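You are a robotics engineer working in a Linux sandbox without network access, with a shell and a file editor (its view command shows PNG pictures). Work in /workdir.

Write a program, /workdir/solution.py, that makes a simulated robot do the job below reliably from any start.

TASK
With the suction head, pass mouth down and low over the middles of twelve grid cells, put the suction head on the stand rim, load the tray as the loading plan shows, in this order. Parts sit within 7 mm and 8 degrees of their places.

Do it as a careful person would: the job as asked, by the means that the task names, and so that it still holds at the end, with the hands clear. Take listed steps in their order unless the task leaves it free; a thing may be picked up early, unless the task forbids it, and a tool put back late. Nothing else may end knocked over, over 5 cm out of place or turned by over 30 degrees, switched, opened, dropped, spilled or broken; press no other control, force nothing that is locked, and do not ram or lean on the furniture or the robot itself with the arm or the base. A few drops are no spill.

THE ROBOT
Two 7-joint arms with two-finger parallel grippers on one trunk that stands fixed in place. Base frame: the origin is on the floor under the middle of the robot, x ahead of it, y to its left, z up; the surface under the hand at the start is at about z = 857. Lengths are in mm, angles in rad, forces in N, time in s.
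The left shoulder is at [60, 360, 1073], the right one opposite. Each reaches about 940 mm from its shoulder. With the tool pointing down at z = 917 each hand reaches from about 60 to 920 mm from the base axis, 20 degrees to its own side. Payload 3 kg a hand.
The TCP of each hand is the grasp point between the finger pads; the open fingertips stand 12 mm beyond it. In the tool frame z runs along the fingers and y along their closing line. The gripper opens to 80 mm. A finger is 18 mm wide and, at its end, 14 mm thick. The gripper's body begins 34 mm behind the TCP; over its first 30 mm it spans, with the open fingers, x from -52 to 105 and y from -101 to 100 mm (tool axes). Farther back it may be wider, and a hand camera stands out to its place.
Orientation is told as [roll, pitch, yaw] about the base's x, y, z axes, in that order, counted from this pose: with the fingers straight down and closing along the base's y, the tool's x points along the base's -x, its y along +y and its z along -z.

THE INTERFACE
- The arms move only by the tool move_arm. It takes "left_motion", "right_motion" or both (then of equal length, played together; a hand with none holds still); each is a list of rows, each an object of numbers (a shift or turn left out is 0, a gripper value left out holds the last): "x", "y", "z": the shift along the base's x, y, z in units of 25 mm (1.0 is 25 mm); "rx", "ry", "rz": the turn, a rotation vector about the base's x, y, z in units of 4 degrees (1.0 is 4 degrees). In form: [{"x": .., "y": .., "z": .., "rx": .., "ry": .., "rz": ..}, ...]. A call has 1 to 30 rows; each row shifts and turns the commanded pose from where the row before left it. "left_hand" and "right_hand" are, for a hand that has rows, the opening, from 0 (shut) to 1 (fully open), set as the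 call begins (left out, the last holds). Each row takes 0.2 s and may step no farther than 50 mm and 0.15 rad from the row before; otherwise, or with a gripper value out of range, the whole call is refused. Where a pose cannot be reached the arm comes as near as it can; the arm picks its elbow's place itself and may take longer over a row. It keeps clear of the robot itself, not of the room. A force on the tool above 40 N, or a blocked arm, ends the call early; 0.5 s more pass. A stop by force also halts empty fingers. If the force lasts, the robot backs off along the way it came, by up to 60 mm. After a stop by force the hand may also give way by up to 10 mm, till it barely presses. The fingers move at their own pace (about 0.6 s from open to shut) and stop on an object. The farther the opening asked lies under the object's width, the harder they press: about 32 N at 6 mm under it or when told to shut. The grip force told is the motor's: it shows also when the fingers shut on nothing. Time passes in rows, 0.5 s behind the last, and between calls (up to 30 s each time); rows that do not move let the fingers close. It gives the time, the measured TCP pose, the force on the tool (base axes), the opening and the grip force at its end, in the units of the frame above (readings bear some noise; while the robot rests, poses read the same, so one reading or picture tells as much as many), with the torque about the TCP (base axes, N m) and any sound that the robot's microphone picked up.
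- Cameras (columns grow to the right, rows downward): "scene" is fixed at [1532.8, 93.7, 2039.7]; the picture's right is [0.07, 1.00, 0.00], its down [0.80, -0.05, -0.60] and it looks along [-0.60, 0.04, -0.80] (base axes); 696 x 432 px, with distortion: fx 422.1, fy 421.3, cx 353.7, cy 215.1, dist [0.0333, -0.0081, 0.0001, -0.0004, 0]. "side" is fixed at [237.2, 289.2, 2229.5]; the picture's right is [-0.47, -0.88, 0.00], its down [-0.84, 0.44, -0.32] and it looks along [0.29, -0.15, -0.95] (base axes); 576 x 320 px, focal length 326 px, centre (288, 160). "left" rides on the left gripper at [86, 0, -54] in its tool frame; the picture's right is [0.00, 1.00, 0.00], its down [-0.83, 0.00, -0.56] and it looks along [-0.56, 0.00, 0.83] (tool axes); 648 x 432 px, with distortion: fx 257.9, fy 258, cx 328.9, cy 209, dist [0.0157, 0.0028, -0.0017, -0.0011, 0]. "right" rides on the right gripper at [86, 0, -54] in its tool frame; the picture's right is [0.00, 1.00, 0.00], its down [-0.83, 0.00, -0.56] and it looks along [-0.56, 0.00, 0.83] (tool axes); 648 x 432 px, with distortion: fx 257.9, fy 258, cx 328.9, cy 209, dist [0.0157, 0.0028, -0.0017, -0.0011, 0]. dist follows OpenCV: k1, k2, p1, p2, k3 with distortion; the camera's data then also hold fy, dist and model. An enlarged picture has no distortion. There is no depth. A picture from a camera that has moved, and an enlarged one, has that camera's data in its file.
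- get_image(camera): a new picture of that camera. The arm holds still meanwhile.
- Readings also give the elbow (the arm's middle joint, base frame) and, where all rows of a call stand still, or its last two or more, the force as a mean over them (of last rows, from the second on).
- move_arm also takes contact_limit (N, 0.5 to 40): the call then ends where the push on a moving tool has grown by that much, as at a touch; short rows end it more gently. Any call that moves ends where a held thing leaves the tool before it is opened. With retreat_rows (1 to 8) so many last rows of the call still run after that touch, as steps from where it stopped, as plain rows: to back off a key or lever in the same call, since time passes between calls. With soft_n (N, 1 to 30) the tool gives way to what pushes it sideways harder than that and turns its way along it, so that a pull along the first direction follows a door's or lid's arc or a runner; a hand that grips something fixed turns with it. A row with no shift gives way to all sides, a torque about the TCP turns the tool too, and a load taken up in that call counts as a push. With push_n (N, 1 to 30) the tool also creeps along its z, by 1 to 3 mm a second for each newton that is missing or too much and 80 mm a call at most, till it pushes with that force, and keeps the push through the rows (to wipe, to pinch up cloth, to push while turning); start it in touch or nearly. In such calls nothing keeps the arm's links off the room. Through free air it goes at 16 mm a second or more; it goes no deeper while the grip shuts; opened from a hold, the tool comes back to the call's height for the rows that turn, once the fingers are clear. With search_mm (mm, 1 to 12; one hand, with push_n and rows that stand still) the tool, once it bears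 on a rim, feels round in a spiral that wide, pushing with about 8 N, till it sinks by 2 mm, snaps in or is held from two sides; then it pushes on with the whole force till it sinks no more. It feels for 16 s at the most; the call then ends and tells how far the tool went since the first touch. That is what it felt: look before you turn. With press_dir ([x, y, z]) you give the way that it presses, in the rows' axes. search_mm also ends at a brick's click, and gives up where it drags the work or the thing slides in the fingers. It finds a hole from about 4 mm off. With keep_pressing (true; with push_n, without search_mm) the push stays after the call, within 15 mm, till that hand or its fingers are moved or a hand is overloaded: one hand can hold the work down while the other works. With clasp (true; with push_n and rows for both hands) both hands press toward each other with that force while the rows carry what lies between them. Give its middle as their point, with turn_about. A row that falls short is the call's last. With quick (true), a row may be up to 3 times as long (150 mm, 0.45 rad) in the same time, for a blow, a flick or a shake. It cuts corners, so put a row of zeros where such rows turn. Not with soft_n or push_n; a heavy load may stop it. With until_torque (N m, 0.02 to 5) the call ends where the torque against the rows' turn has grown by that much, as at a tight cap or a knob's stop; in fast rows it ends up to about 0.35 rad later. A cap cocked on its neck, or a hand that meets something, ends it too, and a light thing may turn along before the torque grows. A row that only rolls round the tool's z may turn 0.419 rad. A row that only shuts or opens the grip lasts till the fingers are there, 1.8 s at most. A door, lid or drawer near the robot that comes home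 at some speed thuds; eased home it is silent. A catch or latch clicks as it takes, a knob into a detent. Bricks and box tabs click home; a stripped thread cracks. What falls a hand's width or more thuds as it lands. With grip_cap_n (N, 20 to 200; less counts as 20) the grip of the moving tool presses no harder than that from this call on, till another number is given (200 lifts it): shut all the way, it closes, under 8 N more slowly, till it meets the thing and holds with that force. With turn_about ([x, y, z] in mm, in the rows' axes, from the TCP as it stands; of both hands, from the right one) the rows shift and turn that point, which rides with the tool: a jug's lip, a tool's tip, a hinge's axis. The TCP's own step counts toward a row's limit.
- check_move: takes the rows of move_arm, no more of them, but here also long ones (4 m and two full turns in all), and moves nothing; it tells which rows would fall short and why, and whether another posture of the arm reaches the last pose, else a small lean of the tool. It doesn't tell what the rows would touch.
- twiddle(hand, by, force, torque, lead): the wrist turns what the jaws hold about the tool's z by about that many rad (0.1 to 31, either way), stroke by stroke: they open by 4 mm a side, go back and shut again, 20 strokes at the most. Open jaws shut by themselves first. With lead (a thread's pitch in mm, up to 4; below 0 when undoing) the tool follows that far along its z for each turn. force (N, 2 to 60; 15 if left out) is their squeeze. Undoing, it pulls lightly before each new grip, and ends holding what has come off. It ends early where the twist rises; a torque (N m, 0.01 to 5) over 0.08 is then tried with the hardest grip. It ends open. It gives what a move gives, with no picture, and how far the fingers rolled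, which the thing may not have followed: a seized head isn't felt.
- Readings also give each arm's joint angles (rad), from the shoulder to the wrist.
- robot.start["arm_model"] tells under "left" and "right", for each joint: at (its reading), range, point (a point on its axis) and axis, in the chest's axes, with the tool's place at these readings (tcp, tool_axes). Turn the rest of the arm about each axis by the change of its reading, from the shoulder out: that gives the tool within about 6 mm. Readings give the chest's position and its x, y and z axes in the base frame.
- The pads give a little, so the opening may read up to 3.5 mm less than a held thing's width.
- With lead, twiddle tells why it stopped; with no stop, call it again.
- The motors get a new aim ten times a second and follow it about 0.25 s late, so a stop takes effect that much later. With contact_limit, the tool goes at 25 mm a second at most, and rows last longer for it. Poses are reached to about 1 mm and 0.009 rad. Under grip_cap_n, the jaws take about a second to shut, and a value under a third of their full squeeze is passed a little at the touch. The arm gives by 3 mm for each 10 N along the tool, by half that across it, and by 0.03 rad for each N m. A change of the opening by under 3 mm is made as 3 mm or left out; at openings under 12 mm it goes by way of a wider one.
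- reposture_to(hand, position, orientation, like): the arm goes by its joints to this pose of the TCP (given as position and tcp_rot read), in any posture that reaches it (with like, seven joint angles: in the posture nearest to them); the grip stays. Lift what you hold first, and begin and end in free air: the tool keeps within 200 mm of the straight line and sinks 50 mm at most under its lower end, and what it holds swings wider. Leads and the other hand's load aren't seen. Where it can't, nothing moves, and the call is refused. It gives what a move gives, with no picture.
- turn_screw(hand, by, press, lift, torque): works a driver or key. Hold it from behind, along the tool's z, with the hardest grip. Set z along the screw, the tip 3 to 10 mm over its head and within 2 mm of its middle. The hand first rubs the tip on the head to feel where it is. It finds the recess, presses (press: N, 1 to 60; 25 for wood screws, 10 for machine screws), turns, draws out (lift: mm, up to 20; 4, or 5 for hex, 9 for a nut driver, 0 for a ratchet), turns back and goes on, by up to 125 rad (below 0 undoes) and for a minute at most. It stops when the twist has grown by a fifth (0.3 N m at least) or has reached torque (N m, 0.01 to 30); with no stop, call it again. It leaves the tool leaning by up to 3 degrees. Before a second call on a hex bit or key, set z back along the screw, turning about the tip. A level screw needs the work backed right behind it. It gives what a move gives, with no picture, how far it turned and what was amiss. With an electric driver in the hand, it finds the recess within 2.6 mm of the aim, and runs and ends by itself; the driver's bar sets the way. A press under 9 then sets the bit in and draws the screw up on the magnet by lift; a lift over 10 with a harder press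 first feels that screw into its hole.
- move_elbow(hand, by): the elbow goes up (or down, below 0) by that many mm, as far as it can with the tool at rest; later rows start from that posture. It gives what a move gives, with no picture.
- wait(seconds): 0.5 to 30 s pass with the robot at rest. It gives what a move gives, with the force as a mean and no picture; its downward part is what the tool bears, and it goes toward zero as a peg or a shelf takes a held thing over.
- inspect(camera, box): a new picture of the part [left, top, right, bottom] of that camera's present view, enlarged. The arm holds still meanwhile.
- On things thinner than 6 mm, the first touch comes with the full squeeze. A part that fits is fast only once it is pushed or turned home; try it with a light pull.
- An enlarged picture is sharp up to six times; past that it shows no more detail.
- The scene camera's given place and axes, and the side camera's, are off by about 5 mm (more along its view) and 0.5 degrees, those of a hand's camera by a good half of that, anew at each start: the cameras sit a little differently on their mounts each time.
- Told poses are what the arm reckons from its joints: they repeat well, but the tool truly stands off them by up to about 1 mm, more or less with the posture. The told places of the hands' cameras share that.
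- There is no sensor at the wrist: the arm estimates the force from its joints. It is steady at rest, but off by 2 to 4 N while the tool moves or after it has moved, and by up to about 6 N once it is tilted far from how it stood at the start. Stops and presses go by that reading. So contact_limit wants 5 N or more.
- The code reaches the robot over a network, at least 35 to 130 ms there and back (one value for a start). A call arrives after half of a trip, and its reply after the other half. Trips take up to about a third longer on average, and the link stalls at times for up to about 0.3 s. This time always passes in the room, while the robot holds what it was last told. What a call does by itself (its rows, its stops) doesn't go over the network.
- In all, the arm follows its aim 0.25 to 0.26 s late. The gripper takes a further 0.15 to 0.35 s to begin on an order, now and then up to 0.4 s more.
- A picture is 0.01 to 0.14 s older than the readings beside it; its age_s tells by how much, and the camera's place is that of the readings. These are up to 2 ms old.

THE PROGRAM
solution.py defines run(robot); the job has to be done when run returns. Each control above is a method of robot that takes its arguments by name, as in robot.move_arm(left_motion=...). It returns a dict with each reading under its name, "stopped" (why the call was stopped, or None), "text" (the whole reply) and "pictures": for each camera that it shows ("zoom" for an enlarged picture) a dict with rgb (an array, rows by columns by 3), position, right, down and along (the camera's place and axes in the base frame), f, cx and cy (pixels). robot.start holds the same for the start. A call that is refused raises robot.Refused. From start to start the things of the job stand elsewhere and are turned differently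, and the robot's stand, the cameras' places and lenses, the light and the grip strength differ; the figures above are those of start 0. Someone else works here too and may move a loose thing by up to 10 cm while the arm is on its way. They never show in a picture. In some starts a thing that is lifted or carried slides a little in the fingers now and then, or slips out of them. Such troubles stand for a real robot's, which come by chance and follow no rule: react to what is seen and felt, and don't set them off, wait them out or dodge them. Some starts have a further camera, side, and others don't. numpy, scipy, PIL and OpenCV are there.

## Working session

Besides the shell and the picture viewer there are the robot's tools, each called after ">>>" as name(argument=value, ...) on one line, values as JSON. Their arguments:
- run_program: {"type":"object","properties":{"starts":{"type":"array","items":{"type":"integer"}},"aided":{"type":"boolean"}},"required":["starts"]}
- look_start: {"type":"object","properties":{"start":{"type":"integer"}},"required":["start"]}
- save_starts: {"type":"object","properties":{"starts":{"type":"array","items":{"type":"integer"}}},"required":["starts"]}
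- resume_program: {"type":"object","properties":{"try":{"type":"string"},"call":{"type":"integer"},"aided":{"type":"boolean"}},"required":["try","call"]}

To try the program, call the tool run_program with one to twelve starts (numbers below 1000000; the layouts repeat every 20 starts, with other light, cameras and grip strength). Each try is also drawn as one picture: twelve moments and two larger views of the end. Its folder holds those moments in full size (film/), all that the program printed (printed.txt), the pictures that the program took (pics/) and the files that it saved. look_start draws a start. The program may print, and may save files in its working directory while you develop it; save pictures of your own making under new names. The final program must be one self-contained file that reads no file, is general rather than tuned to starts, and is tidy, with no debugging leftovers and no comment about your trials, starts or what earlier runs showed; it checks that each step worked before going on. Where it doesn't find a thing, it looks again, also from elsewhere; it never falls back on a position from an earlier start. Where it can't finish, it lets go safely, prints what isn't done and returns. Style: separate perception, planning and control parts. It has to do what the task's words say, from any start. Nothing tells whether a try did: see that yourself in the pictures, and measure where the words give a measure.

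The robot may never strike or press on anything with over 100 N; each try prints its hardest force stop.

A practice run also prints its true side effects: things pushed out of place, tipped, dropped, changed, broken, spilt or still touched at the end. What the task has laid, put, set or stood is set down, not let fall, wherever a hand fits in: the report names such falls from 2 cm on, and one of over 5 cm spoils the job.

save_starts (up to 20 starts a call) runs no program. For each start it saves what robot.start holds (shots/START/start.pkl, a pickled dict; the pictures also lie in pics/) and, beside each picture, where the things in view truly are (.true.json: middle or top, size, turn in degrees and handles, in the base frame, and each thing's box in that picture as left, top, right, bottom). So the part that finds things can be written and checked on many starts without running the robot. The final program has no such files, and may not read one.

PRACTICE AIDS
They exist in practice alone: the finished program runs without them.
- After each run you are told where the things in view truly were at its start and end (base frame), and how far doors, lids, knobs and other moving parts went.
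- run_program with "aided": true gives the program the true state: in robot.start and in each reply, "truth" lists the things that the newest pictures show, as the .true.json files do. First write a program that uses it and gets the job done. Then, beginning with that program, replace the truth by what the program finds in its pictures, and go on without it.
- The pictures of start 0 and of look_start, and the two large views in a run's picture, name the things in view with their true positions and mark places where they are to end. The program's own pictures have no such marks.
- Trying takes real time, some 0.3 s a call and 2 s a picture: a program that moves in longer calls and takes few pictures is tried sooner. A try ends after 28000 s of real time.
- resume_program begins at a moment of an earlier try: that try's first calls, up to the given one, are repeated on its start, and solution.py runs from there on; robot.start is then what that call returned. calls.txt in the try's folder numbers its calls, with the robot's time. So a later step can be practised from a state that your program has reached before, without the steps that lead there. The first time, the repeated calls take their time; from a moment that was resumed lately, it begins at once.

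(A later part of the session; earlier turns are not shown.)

```bash
cd /workdir; cat src/f_plan.py src/g_motion.py src/h_transfer.py
```

```text
# =============================================================================
# Perception: the loading plan
# =============================================================================

def nest_blocks(view):
    """Corners of dark blocks that may be the plan's nest columns: front left, front right,
    back right, back left, with the front edge lowest in the room."""
    grey = blurred(view.rgb.mean(-1), 0.8)
    upward = (UP @ view.axes)[:2]
    for darkness, line_width in lattice((0.55, 0.45, 0.65), (5, 7, 3)):
        dark = np.uint8(grey < darkness * np.median(grey))
        dark = cv2.morphologyEx(dark, cv2.MORPH_CLOSE, np.ones((int(line_width),) * 2))
        for contour in cv2.findContours(dark, cv2.RETR_LIST, cv2.CHAIN_APPROX_SIMPLE)[0]:
            corners = cv2.approxPolyDP(cv2.convexHull(contour), 0.025 * cv2.arcLength(contour, True), True)[:, 0]
            if len(corners) == 4 and 1500 < cv2.contourArea(corners) < 1.1 * cv2.contourArea(contour):
                corners = corners[np.argsort(corners @ upward)]
                rightward = upward[::-1] * vec(-1, 1)
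                front, back = (pair[np.argsort(pair @ rightward)] for pair in (corners[:2], corners[2:]))
                if 2 < length(back[0] - front[0]) / length(front[1] - front[0]) < 4.5:
                    yield np.float32([*front, *back[::-1]])


def read_symbol(colours, paper):
    """What a cell of the plan shows, from its colours on rings round its middle."""
    centre, band, rim = np.median(colours, 1) / paper
    if min(band[0] - band[2], centre[0] - centre[2]) > 0.35:
        return "brass blank"
    if band.mean() - centre.mean() > 0.25 and band.mean() > rim.mean():
        return "bush"
    if 0.55 < centre.mean() < 0.95 and centre[2] > centre[0] + 0.05 and abs(centre - band).max() < 0.12:
        return "aluminium blank"
    return None if abs(centre - band).max() < 0.15 else "unreadable"


def read_plan(view):
    """The plan as {cell: kind of part}, or None if the view does not show all of it."""
    angles = level(np.linspace(0, 2 * np.pi, 16, endpoint=False))[:, :2]
    rings = vec(0.04, 0.19, 0.32)[:, None, None] * angles
    middles = np.array(CELLS)[:, ::-1] + 0.5
    for corners in nest_blocks(view):
        warp = cv2.getPerspectiveTransform(np.float32([(2, 0), (4, 0), (4, 6), (2, 6)]), corners)

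        def pixels(points):
            return cv2.perspectiveTransform(points.reshape(-1, 1, 2), warp).reshape(points.shape)

        spots = pixels(middles[:, None, None] + rings)
        paper = np.median(sample(view.rgb, pixels(lattice(np.linspace(0, 2, 15), np.linspace(0, 6, 41)))), 0)
        if sample(view.clear, spots).min() < 0.5 or paper.mean() < 0.8 * np.median(view.rgb):
            continue
        symbols = [read_symbol(colours, paper) for colours in sample(view.rgb, spots)]
        if "unreadable" not in symbols and any(symbols):
            return {cell: kind for cell, kind in zip(CELLS, symbols) if kind}
    return None

# =============================================================================
# Planning: reach, clearance and paths
# =============================================================================

SWINGS = np.arange(-0.3, 4.65, 0.1)     # turns of the hand from straight out that the wrist allows
BLOCKED = 1e4
TIPS = lattice((-9, 9), (0, 14), (12, -5))
HAND = np.r_[lattice((-22, 0, 22), np.linspace(-101, 101, 9), (-35,), (3,)),
             lattice((-30, 30), np.linspace(-101, 101, 7), (-52, -100), (4,)),
             lattice((-52,), (-18, 18), (-47, -80), (3,)),                  # bracket
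             lattice((68, 105), (-18, 18), (-38, -72), (3,)),               # camera
             [(0, 0, -130, 55), (0, 0, -207, 62)]]                          # x, y, z, radius


class Limb:
    """The reach and bulk of one arm, with its elbow up."""
    UPPER, FORE, FORE_BEND, HUB, OFFSET = 326.6, 392.8, 0.212, 207.0, 88.0

    def __init__(self, side, shoulder):
        self.side, self.shoulder = side, shoulder

    def azimuth(self, points, swings):
        return bearing(points - self.shoulder) + self.side * swings

    def swing(self, pose):
        return self.side * (pose.azimuth - bearing(pose.point - self.shoulder))

    def posture(self, points, axes, gap):
        """The strain of the posture (0 at ease, 1 at a joint's limit) and balls round the arm."""
        along = axes[..., 2]
        hub = points - self.HUB * along
        out = level(bearing(hub - self.shoulder))
        across = np.cross(UP, out)
        wrist = hub + self.OFFSET * unit(np.cross(across, along))
        span = length(wrist - self.shoulder)
        corner = np.arccos(np.clip((span ** 2 + self.FORE ** 2 - self.UPPER ** 2) / (2 * span * self.FORE), -1, 1))
        drop = corner - np.arcsin((wrist[..., 2] - self.shoulder[2]) / span)
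        bend = np.arctan2(-along[..., 2], dot(along, out)) - drop - self.FORE_BEND
        strain = np.max([(span - 660) / 57.5, (370 - span) / 100, (-0.15 - bend) / 0.33, 0 * span], 0)
        to_elbow = np.sin(drop)[..., None] * UP - np.cos(drop)[..., None] * out
        forearm = [wrist + 45 * across, wrist - 45 * across, wrist + 110 * to_elbow, wrist + 220 * to_elbow]
        tips = np.concatenate([(TIPS + vec(0, gap / 2, 0)) * vec(1, side, 1) for side in (1, -1)])
        hand = points[..., None, :] + np.r_[tips, HAND[:, :3]] @ np.swapaxes(axes, -1, -2)
        radii = np.r_[np.zeros(len(tips)), HAND[:, 3], 58, 58, 70, 65]
        return strain, np.concatenate([hand, np.stack(forearm, -2)], -2), radii


def ground(local, margin=0.0):
    """The height of the station under points of the tray's frame, at its highest nearby."""
    height = np.where(inside(local, WELL_AREA, margin), 8.0, RIM)
    height[inside(local, GRID_AREA, margin)] = 0
    height[~inside(local, (-335, 400, -315, 315), margin)] = BENCH
    return height


def clearance(tray, parts, balls, radii):
    """The least distances of each set of balls from loose things, from furniture and from the ground."""
    local = tray.local(balls)
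    over_ground = (local[..., 2] - radii - ground(local)).min(-1)
    from_furniture = from_parts = np.full(over_ground.shape, 99.0)
    for box in FURNITURE:
        outside = np.maximum(box[0::2] - local, local - box[1::2])
        from_furniture = np.minimum(from_furniture, (length(np.maximum(outside, 0)) - radii - 1).min(-1))
    low, high = balls.reshape(-1, 3).min(0) - 110, balls.reshape(-1, 3).max(0) + 110
    for part in parts:
        if (part.middle < low).any() or (part.middle > high).any():
            continue
        off = balls - part.middle
        height = off @ part.axis
        radial = np.sqrt(np.maximum(dot(off, off) - height ** 2, 0)) - part.shape.radius - 2
        distance = np.hypot(np.maximum(radial, 0), np.maximum(abs(height) - part.shape.height / 2, 0))
        from_parts = np.minimum(from_parts, (distance - radii - 0.5).min(-1))
    return from_parts, from_furniture, over_ground


def pose_costs(limb, tray, parts, points, azimuths, tilts, gap):
    """What it costs to hold the hand at each of these poses; BLOCKED where it cannot be."""
    axes = tool_axes(azimuths, tilts)
    points = np.broadcast_to(points, axes.shape[:-1])
    strain, balls, radii = limb.posture(points, axes, gap)
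    swing = limb.side * (azimuths - bearing(points - limb.shoulder))
    cost = 2 * strain ** 2 + 0.4 * abs(swing) ** 0.8
    blocked = (strain > 1) | (swing < SWINGS[0] - 0.1) | (swing > SWINGS[-1] + 0.1)
    if tray is not None:
        from_parts, from_furniture, over_ground = clearance(tray, parts, balls, radii)
        cost += 4 * np.exp(-abs(from_parts) / 4) + 6 * np.exp(-abs(from_furniture) / 15)
        blocked |= (from_parts < 0) | (from_furniture < 0) | (over_ground < 0)
    return np.where(blocked, BLOCKED, cost)


def cheapest_path(costs, start, goal):
    """The cheapest chain of neighbouring entries of a table, as rows of indices."""
    index = np.arange(costs.size).reshape(costs.shape)
    pairs = [(index[:-1], index[1:], 1), (index[:, :-1], index[:, 1:], 1),
             (index[:-1, :-1], index[1:, 1:], 1.4), (index[:-1, 1:], index[1:, :-1], 1.4)]
    a, b = (np.concatenate([pair[k].ravel() for pair in pairs]) for k in (0, 1))
    steps = np.concatenate([np.full(pair[0].size, pair[2]) for pair in pairs])
    graph = sparse.csr_matrix((steps * (costs.flat[a] + costs.flat[b]), (a, b)), (costs.size,) * 2)
    _, towards = dijkstra(graph, directed=False, indices=index[goal], return_predecessors=True)
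    chain = [index[start]]
    while chain[-1] != index[goal]:
        chain.append(towards[chain[-1]])
    return np.c_[np.unravel_index(chain, costs.shape)]


def smoothed(values, sigma):
    """Rounds the corners of a sequence and keeps its ends."""
    pad = int(4 * sigma) + 1
    padded = np.pad(np.asarray(values, float), ((pad, pad), (0, 0)), "reflect", reflect_type="odd")
    return ndimage.gaussian_filter1d(padded, sigma, axis=0)[pad:-pad]


def interpolate(at, knots, values):
    return np.stack([np.interp(at, knots, column) for column in np.transpose(values)], -1)


def evenly(corners, step):
    """Rows at even steps along a chain of rows of (x, y, z, tilt)."""
    corners = np.array(corners)
    way = np.r_[0, np.cumsum(length(np.diff(corners, axis=0) * vec(1, 1, 1, 120)) + 1)]
    return interpolate(np.linspace(0, way[-1], int(way[-1] / step) + 2), way, corners)


def steer(limb, tray, parts, track, start, goal, gap):
    """Turns the hand along a track of (x, y, z, tilt) so that it stays in reach and clear.
    Gives rows of (x, y, z, tilt, azimuth), or None."""
    azimuths = limb.azimuth(track[:, None, :3], SWINGS)
    costs = pose_costs(limb, tray, parts, track[:, None, :3], azimuths, track[:, 3:], gap)
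    ends = [(row, int(abs(SWINGS - limb.swing(pose)).argmin())) for row, pose in ((0, start), (len(track) - 1, goal))]
    costs[ends[0]] = costs[ends[1]] = 0
    chain = cheapest_path(costs + 2, *ends)
    if costs[tuple(chain.T)].max() >= BLOCKED:
        return None
    path = np.c_[track[chain[:, 0]], azimuths[tuple(chain.T)]]
    path = np.r_[[np.r_[track[0], start.azimuth]], path[1:-1], [np.r_[track[-1], goal.azimuth]]]
    return smoothed(path, 0.8)


def plan_travel(limb, tray, parts, start, goal, gap):
    """A path for the empty hand: up, across and down; or None."""
    base = tray.centre[2] if tray else min(start.point[2], goal.point[2]) - 140
    for rise in (140, 200, 300, 400):
        z = max(base + rise, min(start.point[2], goal.point[2]))
        if length((start.point - goal.point)[:2]) < 110 and rise == 140:
            z = max(base + 115, min(start.point[2], goal.point[2]))
        corners = [np.r_[pose.point[:2], max(pose.point[2], z) if lifted else pose.point[2], pose.tilt]
                   for pose, lifted in ((start, False), (start, True), (goal, True), (goal, False))]
        path = steer(limb, tray, parts, evenly(corners, 20), start, goal, gap)
        if path is not None:
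            return path
    return None


def plan_views(limb, tray, parts, eye, tilts=(0.55, 0.4, 0.7, 0.2), swing=0.0):
    """Poses, the best first, that put the camera at the eye, about this far swung."""
    swings, tilt = lattice(SWINGS, tilts).T
    azimuths = limb.azimuth(eye, swings)
    points = eye - tool_axes(azimuths, tilt) @ CAMERA_POINT
    costs = pose_costs(limb, tray, parts, points, azimuths, tilt, FULL_GAP)
    costs += 3 * abs(tilt - tilts[0]) + abs(swings - swing)
    return [Pose(points[k], azimuths[k], tilt[k]) for k in np.argsort(costs) if costs[k] < BLOCKED]

# =============================================================================
# Planning: grips, places and routes for a held part
# =============================================================================

TILTS = np.arange(-0.7, 1.01, 0.05)
EASY_HOLD = 0.5             # the tool's tilt to a part at which the camera sees it best
SWEEP_HEIGHT, SWEEP_COUNT = 8.0, 12


@dataclass
class Grip:
    cost: float
    pose: Pose
    opening: float
    held: Part              # the part as it will sit in the tool frame


@dataclass
class Placing:
    cost: float
    spot: np.ndarray
    pose: Pose


def hold_of(held):
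    """The tool's tilt at which the held part is upright."""
    return np.arctan2(held.axis[0], -held.axis[2])


def hang(held, tilt):
    """How far the held part reaches below the tool point."""
    return -held.in_room(np.zeros(3), tool_axes(0, tilt)).bottom


def holding(held, spots, azimuths, tilt):
    """The tool points at which the held part rests with its foot on these spots."""
    return spots - (tool_axes(azimuths, tilt) @ held.foot) * vec(1, 1, 0) + hang(held, tilt) * UP


def release_gap(held):
    return min(held.shape.grip_width + 14, FULL_GAP)


def place_costs(limb, tray, parts, held, spots, tilt):
    """Costs and azimuths, by spot and swing, of holding the part just over these spots."""
    azimuths = limb.azimuth(spots[:, None], SWINGS)
    points = holding(held, spots[:, None], azimuths, tilt)
    points[..., 2] = np.maximum(points[..., 2], tray.centre[2] + 19)
    return pose_costs(limb, tray, parts, points, azimuths, tilt, release_gap(held)), azimuths


def plan_placing(limb, tray, parts, held, spots, tilt=None):
    """The best way to put the part on one of the spots, the earlier preferred: upright, or,
    with a tilt given, as it lies then and with its top towards the shoulder."""
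    lying, tilt = tilt is not None, hold_of(held) if tilt is None else tilt
    costs, azimuths = place_costs(limb, tray, parts, held, spots, tilt)
    costs += np.arange(len(spots))[:, None]
    if lying:
        costs += 20 * dot(tool_axes(azimuths, tilt) @ held.axis, unit(spots - limb.shoulder)[:, None]) + 20
    best = np.unravel_index(costs.argmin(), costs.shape)
    spot, azimuth = spots[best[0]], azimuths[best]
    return Placing(costs[best], spot, Pose(holding(held, spot, azimuth, tilt), azimuth, tilt))


def grips(limb, tray, parts, part):
    """The ways to take the part, as the best one for each hold."""
    shape, best = part.shape, {}
    lying = part.lean > 1.0
    ends = [part] + [Part(part.kind, part.foot, -part.axis)] * int(lying and shape.reversible)
    swings, tilts = lattice(SWINGS, TILTS).T
    for end in ends:
        depth = 7 if lying else shape.grip_depth
        centre = end.top - depth * end.axis
        azimuths = limb.azimuth(centre, swings)
        axes = tool_axes(azimuths, tilts)
        along = end.axis @ axes                                  # the part's axis in the tool frame
        holds, skews = np.arctan2(along[:, 0], -along[:, 2]), abs(along[:, 1])
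        lead = 0 if lying else np.maximum(12 * np.sin(holds) - 9 * np.cos(holds), 0)[:, None]
        points = centre - lead * unit(np.cross(end.axis, axes[..., 1]))
        floor = tray.centre[2] + ground(tray.local(centre[None]))[0]
        raised = max(floor + 16 - centre[2], 0)
        points[:, 2] += raised
        costs = 3 * abs(holds - EASY_HOLD) + (30 if lying else 8) * skews + raised
        usable = (skews < (0.6 if lying else 0.25)) & (abs(holds) < 1.8) & (raised < 9)
        opening = min(shape.grip_width + (34 if lying else 20), FULL_GAP)
        costs[usable] += pose_costs(limb, tray, parts, points[usable], azimuths[usable], tilts[usable], opening)
        for k in np.flatnonzero(usable & (costs < BLOCKED)):
            key = round(holds[k] / 0.05)
            if key not in best or costs[k] < best[key].cost:
                held = squeezed(end.in_tool(points[k], axes[k]))
                best[key] = Grip(costs[k], Pose(points[k], azimuths[k], tilts[k]), opening, held)
    return sorted(best.values(), key=lambda grip: grip.cost)


def squeezed(held):
    """The part in the tool frame once the pads have centred and squared it."""
    return Part(held.kind, held.top * vec(1, 0, 1), unit(held.axis * vec(1, 0, 1)))


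def best_grip(options, cost_of_use):
    """The grip that costs least together with its use, or None."""
    best, least = None, BLOCKED
    for grip in options:
        if grip.cost < least and (cost := grip.cost + cost_of_use(grip)) < least:
            best, least = replace(grip, cost=cost), cost
    return best


def spare_spots(tray, parts):
    """Free spots on the bare bench, those midway between the arms first."""
    spots = tray.world(lattice(np.linspace(*SPARE_AREA[1::-1], 2), np.arange(*SPARE_AREA[2:], 65), (BENCH,)))
    spots = [spot for spot in spots if all(length((spot - part.middle)[:2]) > 110 for part in parts)]
    return np.array(sorted(spots, key=lambda spot: abs(spot[1]) - spot[0])[:8]).reshape(-1, 3)


def rim_spots(tray, parts):
    """Free spots on the stand's rim, from the head's resting place towards the robot."""
    spots = tray.world(HEAD_REST - np.outer(np.arange(0, 200, 20), (1, 0, 0)))
    return np.array([spot for spot in spots if all(length(spot - part.foot) > 75 for part in parts)]).reshape(-1, 3)


def plan_sweep(limb, tray, parts, held):
    """The cells that the held head can pass over, in a winding line from the front, with
    the azimuth for each."""
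    cells = sorted(CELLS, key=lambda cell: (cell[0], cell[1] * (-1) ** (cell[0] + 1)))
    costs, azimuths = place_costs(limb, tray, parts, held, tray.middles(cells) + SWEEP_HEIGHT * UP, hold_of(held))
    return [(cell, row[cost.argmin()]) for cell, cost, row in zip(cells, costs, azimuths) if cost.min() < BLOCKED]


def sweep_cost(limb, tray, parts, held):
    """What it costs to sweep in this hold, the front rows above all, and to rest the head."""
    cells = [cell for cell, _ in plan_sweep(limb, tray, parts, held)]
    if len(cells) < SWEEP_COUNT:
        return BLOCKED
    missed = len(set(CELLS[:SWEEP_COUNT]) - set(cells))
    return 10 * missed + plan_placing(limb, tray, parts, held, rim_spots(tray, parts)).cost


def carry_height(tray, parts, points, radius):
    """How high the bottom of a carried part has to be over these points."""
    height = ground(tray.local(points), radius + 10)
    height = tray.centre[2] + np.where(height < BENCH, height, CARRIER) + 11
    for part in parts:
        ends = np.linspace(part.top, part.foot, 3)
        near = length((points[..., None, :] - ends)[..., :2]).min(-1) < radius + part.shape.radius + 9
        top = ends[:, 2].max() + part.shape.radius * np.sin(part.lean) + 4 * (part.shape is HEAD)
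        height = np.where(near, np.maximum(height, top + 11), height)
    return height


def plan_route(limb, tray, parts, radius, start, goal, tilt, step=12.0):
    """Points for the bottom of a carried part: low, round what stands about, and over firm ground."""
    xs, ys = np.arange(*STATION_AREA[:2], step), np.arange(*STATION_AREA[2:], step)
    local = lattice(xs, ys, (0,)).reshape(len(xs), len(ys), 3)
    points = tray.world(local)
    firm = sum(inside(local, area, -1) for area in BENCH_AREAS + RIM_AREAS) > 0
    risk = np.select([firm, inside(local, GRID_AREA), inside(local, WELL_FLOOR_AREA)], [0.0, 1.0, 3.0], 12.0)
    climb = np.maximum(carry_height(tray, parts, points, radius + 8) - tray.centre[2] - CARRIER - 11, 0)
    out = length((points - limb.shoulder)[..., :2])
    farthest = max(length((np.array([start, goal]) - limb.shoulder)[:, :2]).max(), 800)
    costs = 1 + blurred(risk, 2.5) + blurred(climb, 0.8) / 4 + 50 * ((out > farthest + 3) | (out < 330))
    for box in FURNITURE:
        costs += 50 * inside(local, box, -radius - 8) * (box[4] < 150)
    ends = [tuple(np.clip(np.round((tray.local(p)[:2] - (xs[0], ys[0])) / step), 0, np.array(costs.shape) - 1).astype(int))
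            for p in (start, goal)]
    route = smoothed(np.r_[[start], points[tuple(cheapest_path(costs, *ends)[1:-1].T)], [goal]], 1.2)
    needed = carry_height(tray, parts, route, radius)
    way = np.r_[0, np.cumsum(length(np.diff(route[:, :2], axis=0)))]
    route[:, 2] = (needed - 0.5 * np.maximum(abs(way[:, None] - way) - 2 * step, 0)).max(1)
    return route


def plan_carry(limb, tray, parts, held, start, goal):
    """A path that takes the held part, at the goal's tilt, to just above the goal's point."""
    radius = held.shape.radius if abs(goal.tilt - hold_of(held)) < 0.3 else held.shape.height
    route = plan_route(limb, tray, parts, radius, start.point, goal.point, goal.tilt)
    route[:, 2] += hang(held, goal.tilt)
    lifted = at_height(start.point, max(start.point[2], route[0, 2]))
    corners = [np.r_[start.point, start.tilt], np.r_[lifted, start.tilt], np.r_[lifted, goal.tilt]]
    for rise in (0, 30, 80):
        track = evenly(np.r_[corners, np.c_[route + rise * UP, np.full(len(route), goal.tilt)],
                             [np.r_[route[-1], goal.tilt]]], 12)
        path = steer(limb, tray, parts, track, start, goal, held.shape.grip_width)
        if path is not None:
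            return path
    raise Trouble(f"no clear way for the {held.kind}")
```

```bash
cd /workdir; cat src/i_arm.py src/j_job.py
```

```text
# =============================================================================
# Control: one arm
# =============================================================================

class Dropped(Trouble):
    """The held part has left the fingers; part tells where it last was."""

    def __init__(self, arm, part):
        super().__init__(f"the {part.kind} slipped out")
        self.arm, self.part = arm, part


class Arm:
    ROW_TURN = 0.12

    def __init__(self, robot, name):
        self.robot, self.name = robot, name
        start = robot.start
        shoulder = start["chest position"] + start["arm_model"][name]["point"][0] @ np.array(start["chest axes"])
        self.limb = Limb(1 if name == "left" else -1, shoulder)
        self.mount = np.zeros(6)
        self.tray = None             # where this arm's own readings put the tray
        self.held = None             # the held part, in the tool frame
        self.bias = np.zeros(3)      # from the told tool point to the one in the camera's data
        self.note(start, self.limb.side * np.pi)

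    def note(self, reading, azimuth):
        self.reading = reading
        self.gap = reading[f"{self.name}_finger_gap"]
        axes = Rotation.from_euler("xyz", reading[f"{self.name}_tcp_rot"]).as_matrix() * vec(-1, 1, -1)
        self.set_pose(reading[f"{self.name}_position"] + self.bias, axes, azimuth)

    def set_pose(self, point, axes, near_azimuth):
        turned = bearing(np.cross(UP, axes[:, 1])) - near_azimuth
        azimuth = near_azimuth + (turned + np.pi) % (2 * np.pi) - np.pi
        self.axes = axes
        self.pose = Pose(point, azimuth, np.arctan2(axes[:, 2] @ level(azimuth), -axes[2, 2]))

    def view_of(self, picture):
        view = View(picture, self.mount, self.gap, self.tray)
        self.bias = self.bias + view.tool_point - self.pose.point
        self.set_pose(view.tool_point, view.tool_axes, self.pose.azimuth)
        return view

    def look(self):
        return self.view_of(self.robot.get_image(camera=self.name)["pictures"][self.name])

    def look_closer(self, view, points):
        """An enlarged picture of the part of the view that shows these points."""
        pixels = view.project(points)
        size = vec(*view.rgb.shape[1::-1])
        half = size * np.clip(((np.ptp(pixels, axis=0) + 16) / size).max(), 1 / 6, 1) / 2
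        middle = np.clip((pixels.min(0) + pixels.max(0)) / 2, half, size - half)
        box = [int(edge) for edge in np.r_[middle - half, middle + half]]
        return self.view_of(self.robot.inspect(camera=self.name, box=box)["pictures"]["zoom"])

    def send(self, rows, azimuth, **options):
        """Plays rows; tells whether they ran to their end."""
        reply = self.robot.move_arm(**{f"{self.name}_motion": rows}, **options)
        self.note(reply, azimuth)
        if self.held and ("left the tool" in str(reply["stopped"]) or self.gap < self.held.shape.grip_width - 7):
            lost, self.held = self.held, None
            raise Dropped(self, lost.in_room(self.pose.point, self.axes))
        return not reply["stopped"]

    def follow(self, path, step=45.0, **options):
        """Follows rows of (x, y, z, tilt, azimuth) at step mm a row, easing in and out."""
        path = np.r_[[np.r_[self.pose.point, self.pose.tilt, self.pose.azimuth]], path]
        moves = np.diff(path, axis=0)
        way = np.r_[0, np.cumsum(np.maximum(length(moves[:, :3]) / step, length(moves[:, 3:]) / self.ROW_TURN) + 1e-6)]
        cuts = np.linspace(0, way[-1], int(way[-1] / 22) + 2)
        for begin, end in zip(cuts, cuts[1:]):
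            count = int(end - begin) + 3
            pace = np.minimum(np.minimum(np.arange(count), np.arange(count)[::-1]) * 0.4 + 0.3, 1)
            stations = interpolate(begin + (end - begin) * np.cumsum(pace) / pace.sum(), way, path)
            points = np.r_[[self.pose.point], stations[:, :3]]
            axes = np.r_[[self.axes], tool_axes(stations[:, 4], stations[:, 3])]
            turns = Rotation.from_matrix(axes[1:] @ np.swapaxes(axes[:-1], 1, 2)).as_rotvec(degrees=True)
            rows = [dict(zip(("x", "y", "z", "rx", "ry", "rz"), row))
                    for row in np.c_[np.diff(points, axis=0) / 25, turns / 4].tolist()]
            if not self.send(rows + [{}] * (2 if end == cuts[-1] else 0), stations[:, 4].mean(), **options):
                return False
            if length(self.pose.point - points[-1]) > 12:
                return False
        return True

    def go(self, pose, step=45.0, **options):
        return self.follow([np.r_[pose.point, pose.tilt, pose.azimuth]], step, **options)

    def run_path(self, path, step=45.0):
        """Follows a path through free air, and makes sure of getting to its end."""
        if not self.follow(path, step):
            raise Trouble(f"the {self.name} arm was held up on its way")
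        if length(self.pose.point - path[-1, :3]) > 2.5:
            self.follow(path[-1:], step)

    def open_to(self, gap):
        self.held = None
        self.send([{}] * 4, self.pose.azimuth, **{f"{self.name}_hand": float(min(gap / FULL_GAP, 1))})

    def shut(self):
        self.send([{}] * 6, self.pose.azimuth, **{f"{self.name}_hand": 0.0})

# =============================================================================
# Control: looking about
# =============================================================================

class Astray(Trouble):
    """A part is not where it was last seen."""

    def __init__(self, part):
        super().__init__(f"the {part.kind} is not where it was")
        self.part = part


class Lookout:
    """Both arms, and what their cameras have found."""

    def __init__(self, robot):
        self.robot = robot
        self.arms = [Arm(robot, name) for name in ("left", "right")]
        self.tray = None
        self.parts = []
        self.parked = set()

    def others(self, part):
        return [other for other in self.parts if other is not part]

    def nearest_arms(self, point):
        return sorted(self.arms, key=lambda arm: length(point - arm.limb.shoulder))

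    def travel(self, arm, pose):
        """Moves an empty hand, with the other arm out of its way; tells whether there was a way."""
        path = plan_travel(arm.limb, self.tray, self.parts, arm.pose, pose, arm.gap)
        if path is not None:
            for other in self.arms:
                if other is not arm:
                    self.park(other)
            self.parked.discard(arm)
            arm.run_path(path)
        return path is not None

    def park(self, arm):
        point = arm.limb.shoulder + vec(370, arm.limb.side * 230, 110)
        pose = Pose(point, arm.limb.azimuth(point, 2.2), 0.3)
        if arm not in self.parked:
            path = plan_travel(arm.limb, self.tray, self.parts, arm.pose, pose, arm.gap)
            if path is None:
                raise Trouble(f"no clear way for the {arm.name} hand")
            arm.run_path(path)
            self.parked.add(arm)

    def view_from(self, arm, eye, swing=0.0):
        """A picture from the eye, or from as near to it as the arm gets."""
        outward = (eye - arm.limb.shoulder) * vec(1, 1, 0)
        for reach in np.arange(np.clip(length(outward), 380, 870 - 75 * swing), 300, -50):
            nearer = eye + unit(outward) * (reach - length(outward))
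            for pose in plan_views(arm.limb, self.tray, self.parts, nearer, swing=swing)[:1]:
                if self.travel(arm, pose):
                    if arm.gap < FULL_GAP - 2:
                        arm.open_to(FULL_GAP)
                    return arm.look()
        return arm.look()

    def find_tray(self):
        views = []
        for arm in self.arms:
            picture = self.robot.start["pictures"][arm.name]
            arm.mount = rough_mount(arm.view_of(picture))
            views.append(arm.view_of(picture))
        self.tray = find_tray(views)
        for ahead, aside in ((750, 130), (650, -60), (750, 330)):
            if self.tray is None:
                views = [self.view_from(arm, vec(ahead, arm.limb.side * aside, 1250)) for arm in self.arms]
                self.tray = find_tray(views)
        if self.tray is None:
            raise Trouble("the tray was not found")

    def calibrate(self, arm):
        """Finds how this arm's camera sits on its mount; gives the views taken for that."""
        views = []
        for shift in (0, 35):
            for eye, swing in (((-170, -65, 330), 3.0), ((-130, -130, 260), 1.3), ((-80, -60, 230), 0.0)):
                views.append(self.view_from(arm, self.tray.world(vec(*eye) + shift), swing))
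            if fit := calibrate(views, arm.mount, self.tray):
                arm.mount, arm.tray = fit
                self.tray = arm.tray
                for view in views:
                    view.mount(arm.mount)
                return views
        raise Trouble(f"the {arm.name} camera does not show the tray as it should")

    def read_plan(self):
        board = self.tray.world(PLAN_BOARD)
        arm = self.nearest_arms(board)[0]
        for place in ((-130, 450, 320), (-200, 520, 360), (-90, 390, 280), (-260, 400, 330)):
            point = self.tray.world(vec(*place))
            if self.travel(arm, Pose(point, bearing(board - point) + np.pi, -0.7)):
                closer = arm.look_closer(arm.look(), board + lattice((-60, 60), (-200, 200), (-130, 170)))
                if plan := read_plan(closer):
                    return plan
        raise Trouble("the loading plan could not be read")

    def look_over(self, arm, area, height, swing):
        """Views from spread over an area, taken along a winding line."""
        xs, ys = (np.linspace(low, high, 2 * max(2, round((high - low) / 210)) + 1)[1::2]
                  for low, high in (area[:2], area[2:]))
        eyes = [vec(x, y, height) for row, x in enumerate(xs) for y in ys[::(-1) ** row]]
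        return [self.view_from(arm, self.tray.world(eye), swing) for eye in eyes]

    def search(self, kinds, areas):
        """Looks over one area after the other till it has found new parts of these kinds."""
        missing, views = Counter(kinds), {arm: [] for arm in self.arms}
        for k, area in enumerate(areas):
            area = overlap(area, STATION_AREA)
            arm = self.nearest_arms(self.tray.world(vec(np.mean(area[:2]), np.mean(area[2:]), 0)))[0]
            views[arm] += self.look_over(arm, area, 310 + 30 * (k % 2), 1.2 * (k % 2))
            for lean in (0, np.pi / 2, 0.45, 0.95):
                found = find_parts(views[arm], kinds[0], arm.tray, area, lean, self.parts)
                self.parts += found
                missing -= Counter(part.kind for part in found)
                if not missing:
                    return

    def review(self, arm, part):
        """Measures a part anew, and makes sure that those round it are still in their places."""
        view = arm.look()
        for other in [part] + self.others(part):
            if other is part or (length(other.top - part.top) < 170 and in_plain_view(view, other)):
                fit = refind(view, other)
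                if fit is None:
                    raise Astray(other)
                if other is part:
                    part.move_to(fit)


# =============================================================================
# Control: handling parts
# =============================================================================

class Handler(Lookout):
    HOVER, TOUCH, CARRY_STEP = 75.0, 8.0, 30.0

    def rise(self, arm, by):
        arm.go(arm.pose.shifted(by * UP), self.CARRY_STEP)

    def pick(self, arm, part, grip):
        """Takes the part and lifts it clear."""
        offset = grip.pose.point - part.top

        def aim(height):
            return np.r_[part.top + offset + height * UP, grip.pose.tilt, grip.pose.azimuth]

        if not self.travel(arm, grip.pose.shifted(self.HOVER * UP)):
            raise Trouble(f"no clear way to the {part.kind}")
        arm.open_to(grip.opening)
        try:
            self.review(arm, part)
            arm.follow([aim(40), aim(0)], contact_limit=self.TOUCH)
            self.review(arm, part)
            if 1.2 < length(aim(0)[:3] - arm.pose.point) < 8:
                arm.follow([aim(0)], contact_limit=self.TOUCH)
            if length(aim(0)[:3] - arm.pose.point) > 4:
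                raise Astray(part)
            arm.shut()
            if abs(arm.gap - part.shape.grip_width + 0.5) > 3.5:
                arm.open_to(grip.opening)
                raise Astray(part)
        except Astray:
            self.rise(arm, grip.pose.point[2] + self.HOVER - arm.pose.point[2])
            raise
        if part.axis @ arm.axes @ grip.held.axis < 0:
            part.move_to(Part(part.kind, part.foot, -part.axis))
        arm.held = squeezed(part.in_tool(arm.pose.point, arm.axes))
        way = part.axis if part.bottom < self.tray.centre[2] - 10 and part.lean < 0.9 else UP
        height = carry_height(arm.tray, [], part.middle[None], part.shape.radius)[0]
        arm.go(arm.pose.shifted(way / way[2] * max(height - part.bottom, 10)), 15)
        self.check_hold(arm)

    def check_hold(self, arm):
        """Measures how the held part sits in the fingers; gives the view with the part masked."""
        view = arm.look()
        guess = arm.held.in_room(arm.pose.point, arm.axes)
        fit = refind(view, guess, (1.5, 1.5, 3)) or refind(view, guess, (4, 4, 6), 0.2) or guess
        arm.held = fit.in_tool(arm.pose.point, arm.axes)
        view.hide_part(fit)
        return view

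    def check_tray(self, arm, view, part=None):
        others = self.others(part)
        inmates = [other for other in others if inside(arm.tray.local(other.middle), GRID_AREA)]
        for other in inmates:
            view.hide_part(other)
        filled = [cell for cell in NEST_CELLS if any(length(other.foot - arm.tray.seat(cell)) < 35 for other in inmates)]
        tray, share = measure_tray([view], arm.tray, filled)
        if share > 0.35:
            arm.tray = self.tray = tray

    def carry(self, arm, part, goal):
        arm.run_path(plan_carry(arm.limb, arm.tray, self.others(part), arm.held, arm.pose, goal), self.CARRY_STEP)

    def over(self, arm, spot, azimuth, tilt=None):
        """The pose that rests the held part, upright unless a tilt is given, on the spot."""
        tilt = hold_of(arm.held) if tilt is None else tilt
        return Pose(holding(arm.held, spot, azimuth, tilt), azimuth, tilt)

    def lower(self, arm, pose):
        """Comes over the pose, then goes straight down to it or till something is touched."""
        arm.go(replace(pose, point=at_height(pose.point, max(arm.pose.point[2], pose.point[2]))), 15)
        return arm.go(pose, contact_limit=self.TOUCH)

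    def release(self, arm, part, spot):
        """Lets the part go where it rests, backs off and sees how it stands."""
        resting = arm.held.in_room(arm.pose.point, arm.axes)
        part.move_to(Part(part.kind, spot + part.shape.height * UP, UP) if resting.lean < 0.3 else resting)
        arm.open_to(release_gap(part))
        arm.go(arm.pose.shifted(20 * UP), 10)
        inward = unit((arm.limb.shoulder - arm.pose.point) * vec(1, 1, 0))
        arm.go(arm.pose.shifted(45 * UP + 12 * inward), self.CARRY_STEP)
        fit = refind(arm.look(), part)
        if fit is None:
            raise Astray(part)
        part.move_to(fit)

    def set_down(self, arm, part, placing):
        tilt = None if abs(placing.pose.tilt - hold_of(arm.held)) < 0.01 else placing.pose.tilt
        self.carry(arm, part, placing.pose)
        self.check_hold(arm)
        self.lower(arm, self.over(arm, placing.spot - 4 * UP, placing.pose.azimuth, tilt))
        self.release(arm, part, placing.spot)

    def insert(self, arm, part, cell, azimuth):
        """Stands the held part in a cell, as deep as the fingers can follow it."""
        short = -50 * level(azimuth)
        for _ in range(4):
            self.carry(arm, part, self.over(arm, arm.tray.seat(cell) + short, azimuth))
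            self.check_tray(arm, self.check_hold(arm), part)
            pose = self.over(arm, arm.tray.seat(cell), azimuth)
            self.lower(arm, replace(pose, point=at_height(pose.point, max(pose.point[2], arm.tray.centre[2] + 16.5))))
            self.check_hold(arm)
            inside_cell = arm.held.in_room(arm.pose.point, arm.axes)
            off = inside_cell.foot - arm.tray.seat(cell)
            if length(off[:2]) < 4 and off[2] < 6.5 and inside_cell.lean < 0.1:
                self.release(arm, part, arm.tray.seat(cell))
                return
            self.rise(arm, arm.tray.centre[2] + 26 - inside_cell.bottom)
        raise Trouble(f"the {part.kind} does not go into its cell")

    def grip_for(self, part, cost_of_use):
        """The arm and the grip that serve a use best, or None."""
        choices = [(arm, best_grip(grips(arm.limb, self.tray, self.others(part), part), lambda grip: cost_of_use(arm, grip)))
                   for arm in self.arms if length(part.top - arm.limb.shoulder) < 970]
        return min((choice for choice in choices if choice[1]), key=lambda choice: choice[1].cost, default=None)

    def spare_placing(self, arm, part, held, tilt=None):
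        others = self.others(part)
        return plan_placing(arm.limb, self.tray, others, held, spare_spots(self.tray, others), tilt)

    def put_aside(self, arm, part):
        """Sets the held part down on the bare bench, upright if the hold allows it."""
        placing = self.spare_placing(arm, part, arm.held)
        if placing.cost >= BLOCKED:
            placing = self.spare_placing(arm, part, arm.held, arm.pose.tilt)
        self.set_down(arm, part, placing)

    def fetch(self, part, cost_of_use):
        """Gets the part into a hand and a hold fit for a use, if need be by way of the bench."""
        for _ in range(4):
            choice = (self.grip_for(part, lambda arm, grip: cost_of_use(arm, grip.held))
                      or self.grip_for(part, lambda arm, grip: self.spare_placing(arm, part, grip.held).cost)
                      or self.grip_for(part, lambda arm, grip: self.spare_placing(arm, part, grip.held, grip.pose.tilt).cost))
            if choice is None:
                break
            arm, grip = choice
            self.pick(arm, part, grip)
            if cost_of_use(arm, arm.held) < BLOCKED:
                return arm
            self.put_aside(arm, part)
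        raise Trouble(f"no hand gets a good grip on the {part.kind}")

    def let_go(self, part):
        """Leaves no hand holding the part."""
        for arm in self.arms:
            if arm.held:
                try:
                    self.put_aside(arm, part)
                except Trouble:
                    if arm.held:
                        arm.go(arm.pose.shifted(-130 * UP), contact_limit=self.TOUCH)
                        arm.open_to(FULL_GAP)


# =============================================================================
# Control: the job
# =============================================================================

class Job(Handler):
    def __init__(self, robot):
        super().__init__(robot)
        self.plan = {}
        self.swept = False
        self.head_rests = False
        self.loaded = {}

    def missing(self, shape):
        """The kinds of the parts of this shape that are needed and not found."""
        lacking = Counter([*self.plan.values(), "suction head"]) - Counter(part.kind for part in self.parts)
        return [kind for kind in lacking.elements() if SHAPES[kind] is shape]

    def survey(self):
        self.find_tray()
        for arm, shapes in zip(self.arms, ([BLANK], [BUSH, HEAD])):
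            self.calibrate(arm)
            self.plan = self.plan or self.read_plan()
            for shape in shapes:
                if kinds := self.missing(shape):
                    self.search(kinds, [widened(HOME_AREAS[shape], margin) for margin in (0, 110, 280)])

    def attempt(self, step, part):
        """Does a step with a part. Where a part goes astray or slips out, looks for it."""
        try:
            step(part)
        except Dropped as slip:
            print(slip)
            part.move_to(slip.part)
            self.rise(slip.arm, 70)
            self.forget(part)
        except Astray as astray:
            print(astray)
            self.forget(astray.part)
        except Trouble as trouble:
            print(trouble)
            self.let_go(part)

    def forget(self, part):
        """Gives up a part's place and looks for it round there, far and wide if it is needed."""
        self.parts.remove(part)
        self.loaded = {cell: other for cell, other in self.loaded.items() if other is not part}
        self.head_rests &= part.shape is not HEAD
        x, y, _ = self.tray.local(part.middle)
        areas = [widened((x, x, y, y), margin) for margin in (125, 235, 400)] + [HOME_AREAS[part.shape]]
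        self.search([part.kind], areas if part.kind in self.missing(part.shape) else areas[:1])

    def sweep_and_rest(self, head):
        def rest(arm, held):
            return plan_placing(arm.limb, self.tray, self.others(head), held, rim_spots(self.tray, self.others(head)))

        if self.swept:
            arm = self.fetch(head, lambda arm, held: rest(arm, held).cost)
        else:
            arm = self.fetch(head, lambda arm, held: sweep_cost(arm.limb, self.tray, self.others(head), held))
            self.sweep(arm, head)
        self.set_down(arm, head, rest(arm, arm.held))
        self.head_rests = self.on_rim(arm, head)

    def on_rim(self, arm, head):
        return head.lean < 0.14 and any(inside(arm.tray.local(head.foot), area, 25) for area in RIM_AREAS)

    def sweep(self, arm, head):
        stops = plan_sweep(arm.limb, arm.tray, self.others(head), arm.held)
        passed = 0
        for k, (cell, azimuth) in enumerate(stops):
            pose = self.over(arm, arm.tray.middles([cell])[0] + SWEEP_HEIGHT * UP, azimuth)
            if k == 0:
                self.carry(arm, head, pose)
            arm.go(pose, 20)
            self.check_tray(arm, self.check_hold(arm), head)
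            mouth = arm.held.in_room(arm.pose.point, arm.axes)
            off = mouth.foot - arm.tray.middles([cell])[0]
            passed += length(off[:2]) < 6 and off[2] < SWEEP_HEIGHT + 4 and mouth.lean < 0.15
        self.swept = passed >= SWEEP_COUNT
        if not self.swept:
            raise Trouble(f"the head passed well over only {passed} cells")

    def seated(self, arm, part, cell):
        off = part.top - arm.tray.seat(cell) - part.shape.height * UP
        return length(off[:2]) < 4.5 and abs(off[2]) < 6

    def load_cell(self, part, cell):
        def placing(arm, held):
            return plan_placing(arm.limb, arm.tray, self.others(part), held, arm.tray.seat(cell)[None])

        arm = self.fetch(part, lambda arm, held: placing(arm, held).cost if 0.1 < hold_of(held) < 0.92 else BLOCKED)
        self.insert(arm, part, cell, placing(arm, arm.held).pose.azimuth)
        if self.seated(arm, part, cell):
            self.loaded[cell] = part

    def next_move(self, tries):
        """The cell to fill next and the part for it; strays in the tray come first."""
        moves = [(not inside(self.tray.local(part.middle), WELL_AREA), tries[cell], -cell[0] - cell[1] / 4,
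                  length(part.top - self.tray.seat(cell)) + 200 * tries[part], cell, part)
                 for cell, kind in self.plan.items() if cell not in self.loaded and tries[cell] < 6
                 for part in self.parts if part.kind == kind and part not in self.loaded.values()]
        return min(moves, key=lambda move: move[:4])[4:] if moves else None

    def audit(self):
        """Looks once more at all that has been put down, and takes back what is not in its place."""
        doubts = [part for part in self.parts if part.shape is HEAD] + list(self.loaded.values())
        arm = self.nearest_arms(self.tray.world(vec(0, -65, 0)))[0]
        cells = {part: cell for cell, part in self.loaded.items()}
        for part in list(doubts):
            for shift in (vec(0, 30, 200), vec(-50, -20, 150)):
                if part in doubts:
                    view = self.view_from(arm, part.top + shift)
                    for other in [other for other in doubts if in_plain_view(view, other)]:
                        fit = refind(view, other)
                        if fit and (self.seated(arm, fit, cells[other]) if other in cells else self.on_rim(arm, fit)):
                            doubts.remove(other)
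        for part in doubts:
            self.forget(part)

    def work(self):
        self.survey()
        tries = Counter()
        for _ in range(3):
            for _ in range(8):
                heads = [part for part in self.parts if part.shape is HEAD]
                if heads and not self.head_rests:
                    self.attempt(self.sweep_and_rest, heads[0])
            while move := self.next_move(tries):
                cell, part = move
                tries.update(move)
                self.attempt(lambda part: self.load_cell(part, cell), part)
            self.audit()
            if not self.undone():
                return

    def undone(self):
        steps = [] if self.swept else [f"passing the suction head over {SWEEP_COUNT} cells"]
        steps += [] if self.head_rests else ["putting the suction head on the rim"]
        steps += [] if self.plan else ["loading the tray"]
        return steps + [f"{kind} in row {row + 1}, column {column + 1}"
                        for (row, column), kind in self.plan.items() if (row, column) not in self.loaded]


def run(robot):
    job = Job(robot)
    try:
        job.work()
    except (Trouble, robot.Refused) as trouble:
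        print(f"stopped: {trouble}")
    for arm in job.arms:
        job.park(arm)
    print("not done: " + "; ".join(job.undone()) if job.undone() else "done")
```

```bash
cd /workdir; cat dbg.py dev.py lg.sh; ls runs; ls runs/015_start0 | head -30
```

```text
# ---------------------------------------------------------------- development trace
import pickle, time
np.set_printoptions(precision=1, suppress=True, linewidth=220)
LOG, VIEWS = [], []
def say(*a):
    LOG.append(' '.join(str(x) for x in a))
_run = run
class Rec:
    def __init__(s, robot):
        s.r = robot; s.start = robot.start; s.Refused = robot.Refused; s.n = 0; s.truth = None; s.t = 0
    def __getattr__(s, name):
        f = getattr(s.r, name)
        def g(**k):
            r = f(**k); s.n += 1; s.last = r
            if name in ('get_image', 'inspect'): s.truth = r.get('truth')
            else: s.t = r.get('time_s', s.t)
            if r.get('stopped'): say(f'  #{s.n} STOP', str(r['stopped'])[:60])
            for line in str(r.get('text', '')).split('\n'):
                if name == 'move_arm' and ('reach' in line or 'short' in line or ('sound' in line.lower())): say(f'  #{s.n} TEXT', line[:140])
            return r
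        return g
def err(part):
    T = RB.truth
    if not T: return ''
    T = [t for t in (T['things'] if isinstance(T, dict) else T) if 'centre' in t]
    t = min(T, key=lambda t: length(np.array(t['centre']) - part.middle))
    return f"err{part.middle - t['centre']} true tilt {t.get('tilt')}"
def desc(p): return f'{p.kind[:5]} top{p.top} lean {np.degrees(p.lean):.0f}'
def wrap(cls, name, before=None, after=None):
    f = getattr(cls, name) if isinstance(cls, type) else cls[name]
    def g(*a, **k):
        if before: before(*a, **k)
        r = f(*a, **k)
        if after: after(r, *a, **k)
        return r
    if isinstance(cls, type): setattr(cls, name, g)
    else: cls[name] = g
def _view(v, arm, picture):
    VIEWS.append(dict(n=RB.n, arm=arm.name, gap=arm.gap, mount=arm.mount.copy(), tray=arm.tray and arm.tray.numbers, held=arm.held and (arm.held.kind, arm.held.top, arm.held.axis),
                      parts=[(p.kind, p.top, p.axis) for p in JOB[0].parts], truth=RB.truth, q=arm.reading[arm.name + '_joint angles'], elbow=arm.reading[arm.name + '_elbow']))
JOB = []
wrap(Lookout, '__init__', lambda s, r: JOB.append(s))
wrap(Arm, 'view_of', None, _view)
wrap(Lookout, 'calibrate', None, lambda r, s, arm: say(f'#{RB.n} cal {arm.name} {arm.mount} tray {arm.tray.numbers}'))
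wrap(Lookout, 'read_plan', None, lambda r, s: say('plan', ' '.join(f'{c[0]}{c[1]}{k[:2]}' for c, k in r.items())))
wrap(globals(), 'find_parts', None, lambda r, views, kind, tray, area, lean, known: say(f'#{RB.n} find {kind} {np.round(area)} lean {lean:.2f}:', '; '.join(f'{desc(p)} s{score(views, p):.2f}' for p in r)))
wrap(Handler, 'pick', lambda s, arm, part, grip: say(f'#{RB.n} t{RB.t:.0f} PICK {arm.name} {desc(part)} tilt {grip.pose.tilt:.2f} swing {arm.limb.swing(grip.pose):.1f} hold {hold_of(grip.held):.2f} cost {grip.cost:.1f}'))
wrap(globals(), 'refind', None, lambda r, view, part, *a: r is None and say(f'  #{RB.n} refind failed {desc(part)} s{score([view], part):.2f}'))
wrap(Lookout, 'review', None, lambda r, s, arm, part: say(f'  #{RB.n} review {desc(part)} {err(part)}'))
def _hold(v, s, arm):
    p = arm.held.in_room(arm.pose.point, arm.axes); v2 = v.clear; v.mask_hand(); sc = score([v], p); v.clear = v2
    say(f'  #{RB.n} hold {hold_of(arm.held):.2f} side {np.degrees(arm.held.axis[1]):.1f} top{arm.held.top} s{sc:.2f} gap {arm.gap:.1f} foot{arm.tray.local(p.foot)} lean {np.degrees(p.lean):.0f} q3 {arm.reading[arm.name + "_joint angles"][2]:.1f} {err(p)}')
wrap(Handler, 'check_hold', None, _hold)
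wrap(globals(), 'measure_tray', None, lambda r, views, tray, filled=None, **k: filled is not None and say(f'      tray change {r[0].numbers - tray.numbers} share {r[1]:.2f}'))
wrap(Handler, 'insert', lambda s, arm, part, cell, az: say(f'  #{RB.n} INSERT {cell} seat{arm.tray.local(arm.tray.seat(cell))}'))
wrap(Handler, 'set_down', lambda s, arm, part, pl: say(f'  #{RB.n} SET at {pl.spot} tilt {pl.pose.tilt:.2f}'))
wrap(Handler, 'release', None, lambda r, s, arm, part, spot: say(f'  #{RB.n} released off{part.top - spot - part.shape.height * UP} lean {np.degrees(part.lean):.0f} {err(part)}'))
_print = print
def print(*a):
    say(f'#{RB.n} !!', *a); _print(f'#{RB.n}', *a)
def run(robot):
    global RB
    RB = Rec(robot); t0 = time.process_time()
    try:
        _run(RB)
    except Exception:
        import traceback; print(traceback.format_exc()[-900:])
    finally:
        say(f'end t{RB.t:.0f} calls {RB.n} cpu {time.process_time() - t0:.0f}')
        open('log.txt', 'w').write('\n'.join(LOG)); pickle.dump(VIEWS, open('views.pkl', 'wb'))
import glob,pickle,time,sys,json
for f in sorted(glob.glob('src/[a-h]_*.py')): exec(compile(open(f).read(),f,'exec'))
from tools_m import load,montage
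import tools_m
np.set_printoptions(precision=1,suppress=True,linewidth=200)
def dataset(d):
    L=pickle.load(open(d+'/log.pkl','rb')); fs=[f for f in sorted(glob.glob(d+'/pics/*.png')) if '/000' not in f]
    for l,f in zip(L['log'],fs): l['file']=f
    return L
def view(L,l): return View(load(l['file']),L['mounts'][l['arm']],l['gap'])
def draw(v,parts,scale=1,col=(0,0,255)):
    im=cv2.resize(v.rgb[:,:,::-1].astype(np.uint8),None,fx=scale,fy=scale,interpolation=cv2.INTER_CUBIC)
    for p in parts:
        P,T,S=outline(p.shape,p.top[None],p.axis[None],v)
        for u in (v.project(P[0][S[0]])+.5)*scale:
            if abs(u).max()<1e4: cv2.circle(im,tuple(np.round(u*8).astype(int)),6,col,-1,cv2.LINE_AA,3)
    return im
def crop(v,p,half=45,scale=4,marks=True):
    im=draw(v,[p] if marks else [],scale); u=((v.project(p.middle)+.5)*scale)
    return cv2.getRectSubPix(im,(2*half*scale,)*2,tuple(u))
class Run:
    def __init__(s,d):
        s.d=glob.glob('runs/'+d+'*')[0] if not d.startswith('runs') else d; s.V={v['n']:v for v in pickle.load(open(s.d+'/views.pkl','rb'))}
    def file(s,n):
        fs=sorted([f for f in glob.glob(s.d+'/pics/*.png') if '/000' not in f],key=lambda f:int(f.split('/')[-1].split('_')[0]))
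        return fs[[k for k in s.V if k].index(n)]
    def view(s,n):
        r=s.V[n]; return View(load(s.file(n)),r['mount'],r['gap'],None if r['tray'] is None else Tray.from_numbers(r['tray']))
    def parts(s,n): return [Part(*p) for p in s.V[n]['parts']]
    def near(s,n,p): return min(s.parts(n),key=lambda q:length(q.top-vec(*p)))
    def held(s,n):
        v=s.view(n); return Part(*s.V[n]['held']).in_room(v.tool_point,v.tool_axes)
#!/bin/bash
# lg.sh runprefix from to
awk -v a=$2 -v b=$3 '{ if (match($0,/#[0-9]+/)) n=substr($0,RSTART+1,RLENGTH-1)+0; if (n>=a && n<=b) print }' runs/$1/log.txt | grep -v "tray change" | sed 's/  */ /g; s/\[ /[/g; s/ \]/]/g; s/true tilt/tt/' | cut -c1-${4:-200}
002_start0
003_start0
004_start0
005_start0
006_start0
007_start0
008_start0
009_start1
009_start2
009_start3
009_start5
009_start6
009_start7
010_start1
011_start10
011_start11
011_start2
011_start3
011_start5
011_start7
011_start8
011_start9
012_start4
013_start23
013_start26
013_start27
013_start30
013_start33
013_start38
013_start39
014_start1
015_start0
015_start10
015_start18
015_start3
015_start4
calls.txt
film
film.png
log.txt
pics
printed.txt
solution.py
views.pkl
```

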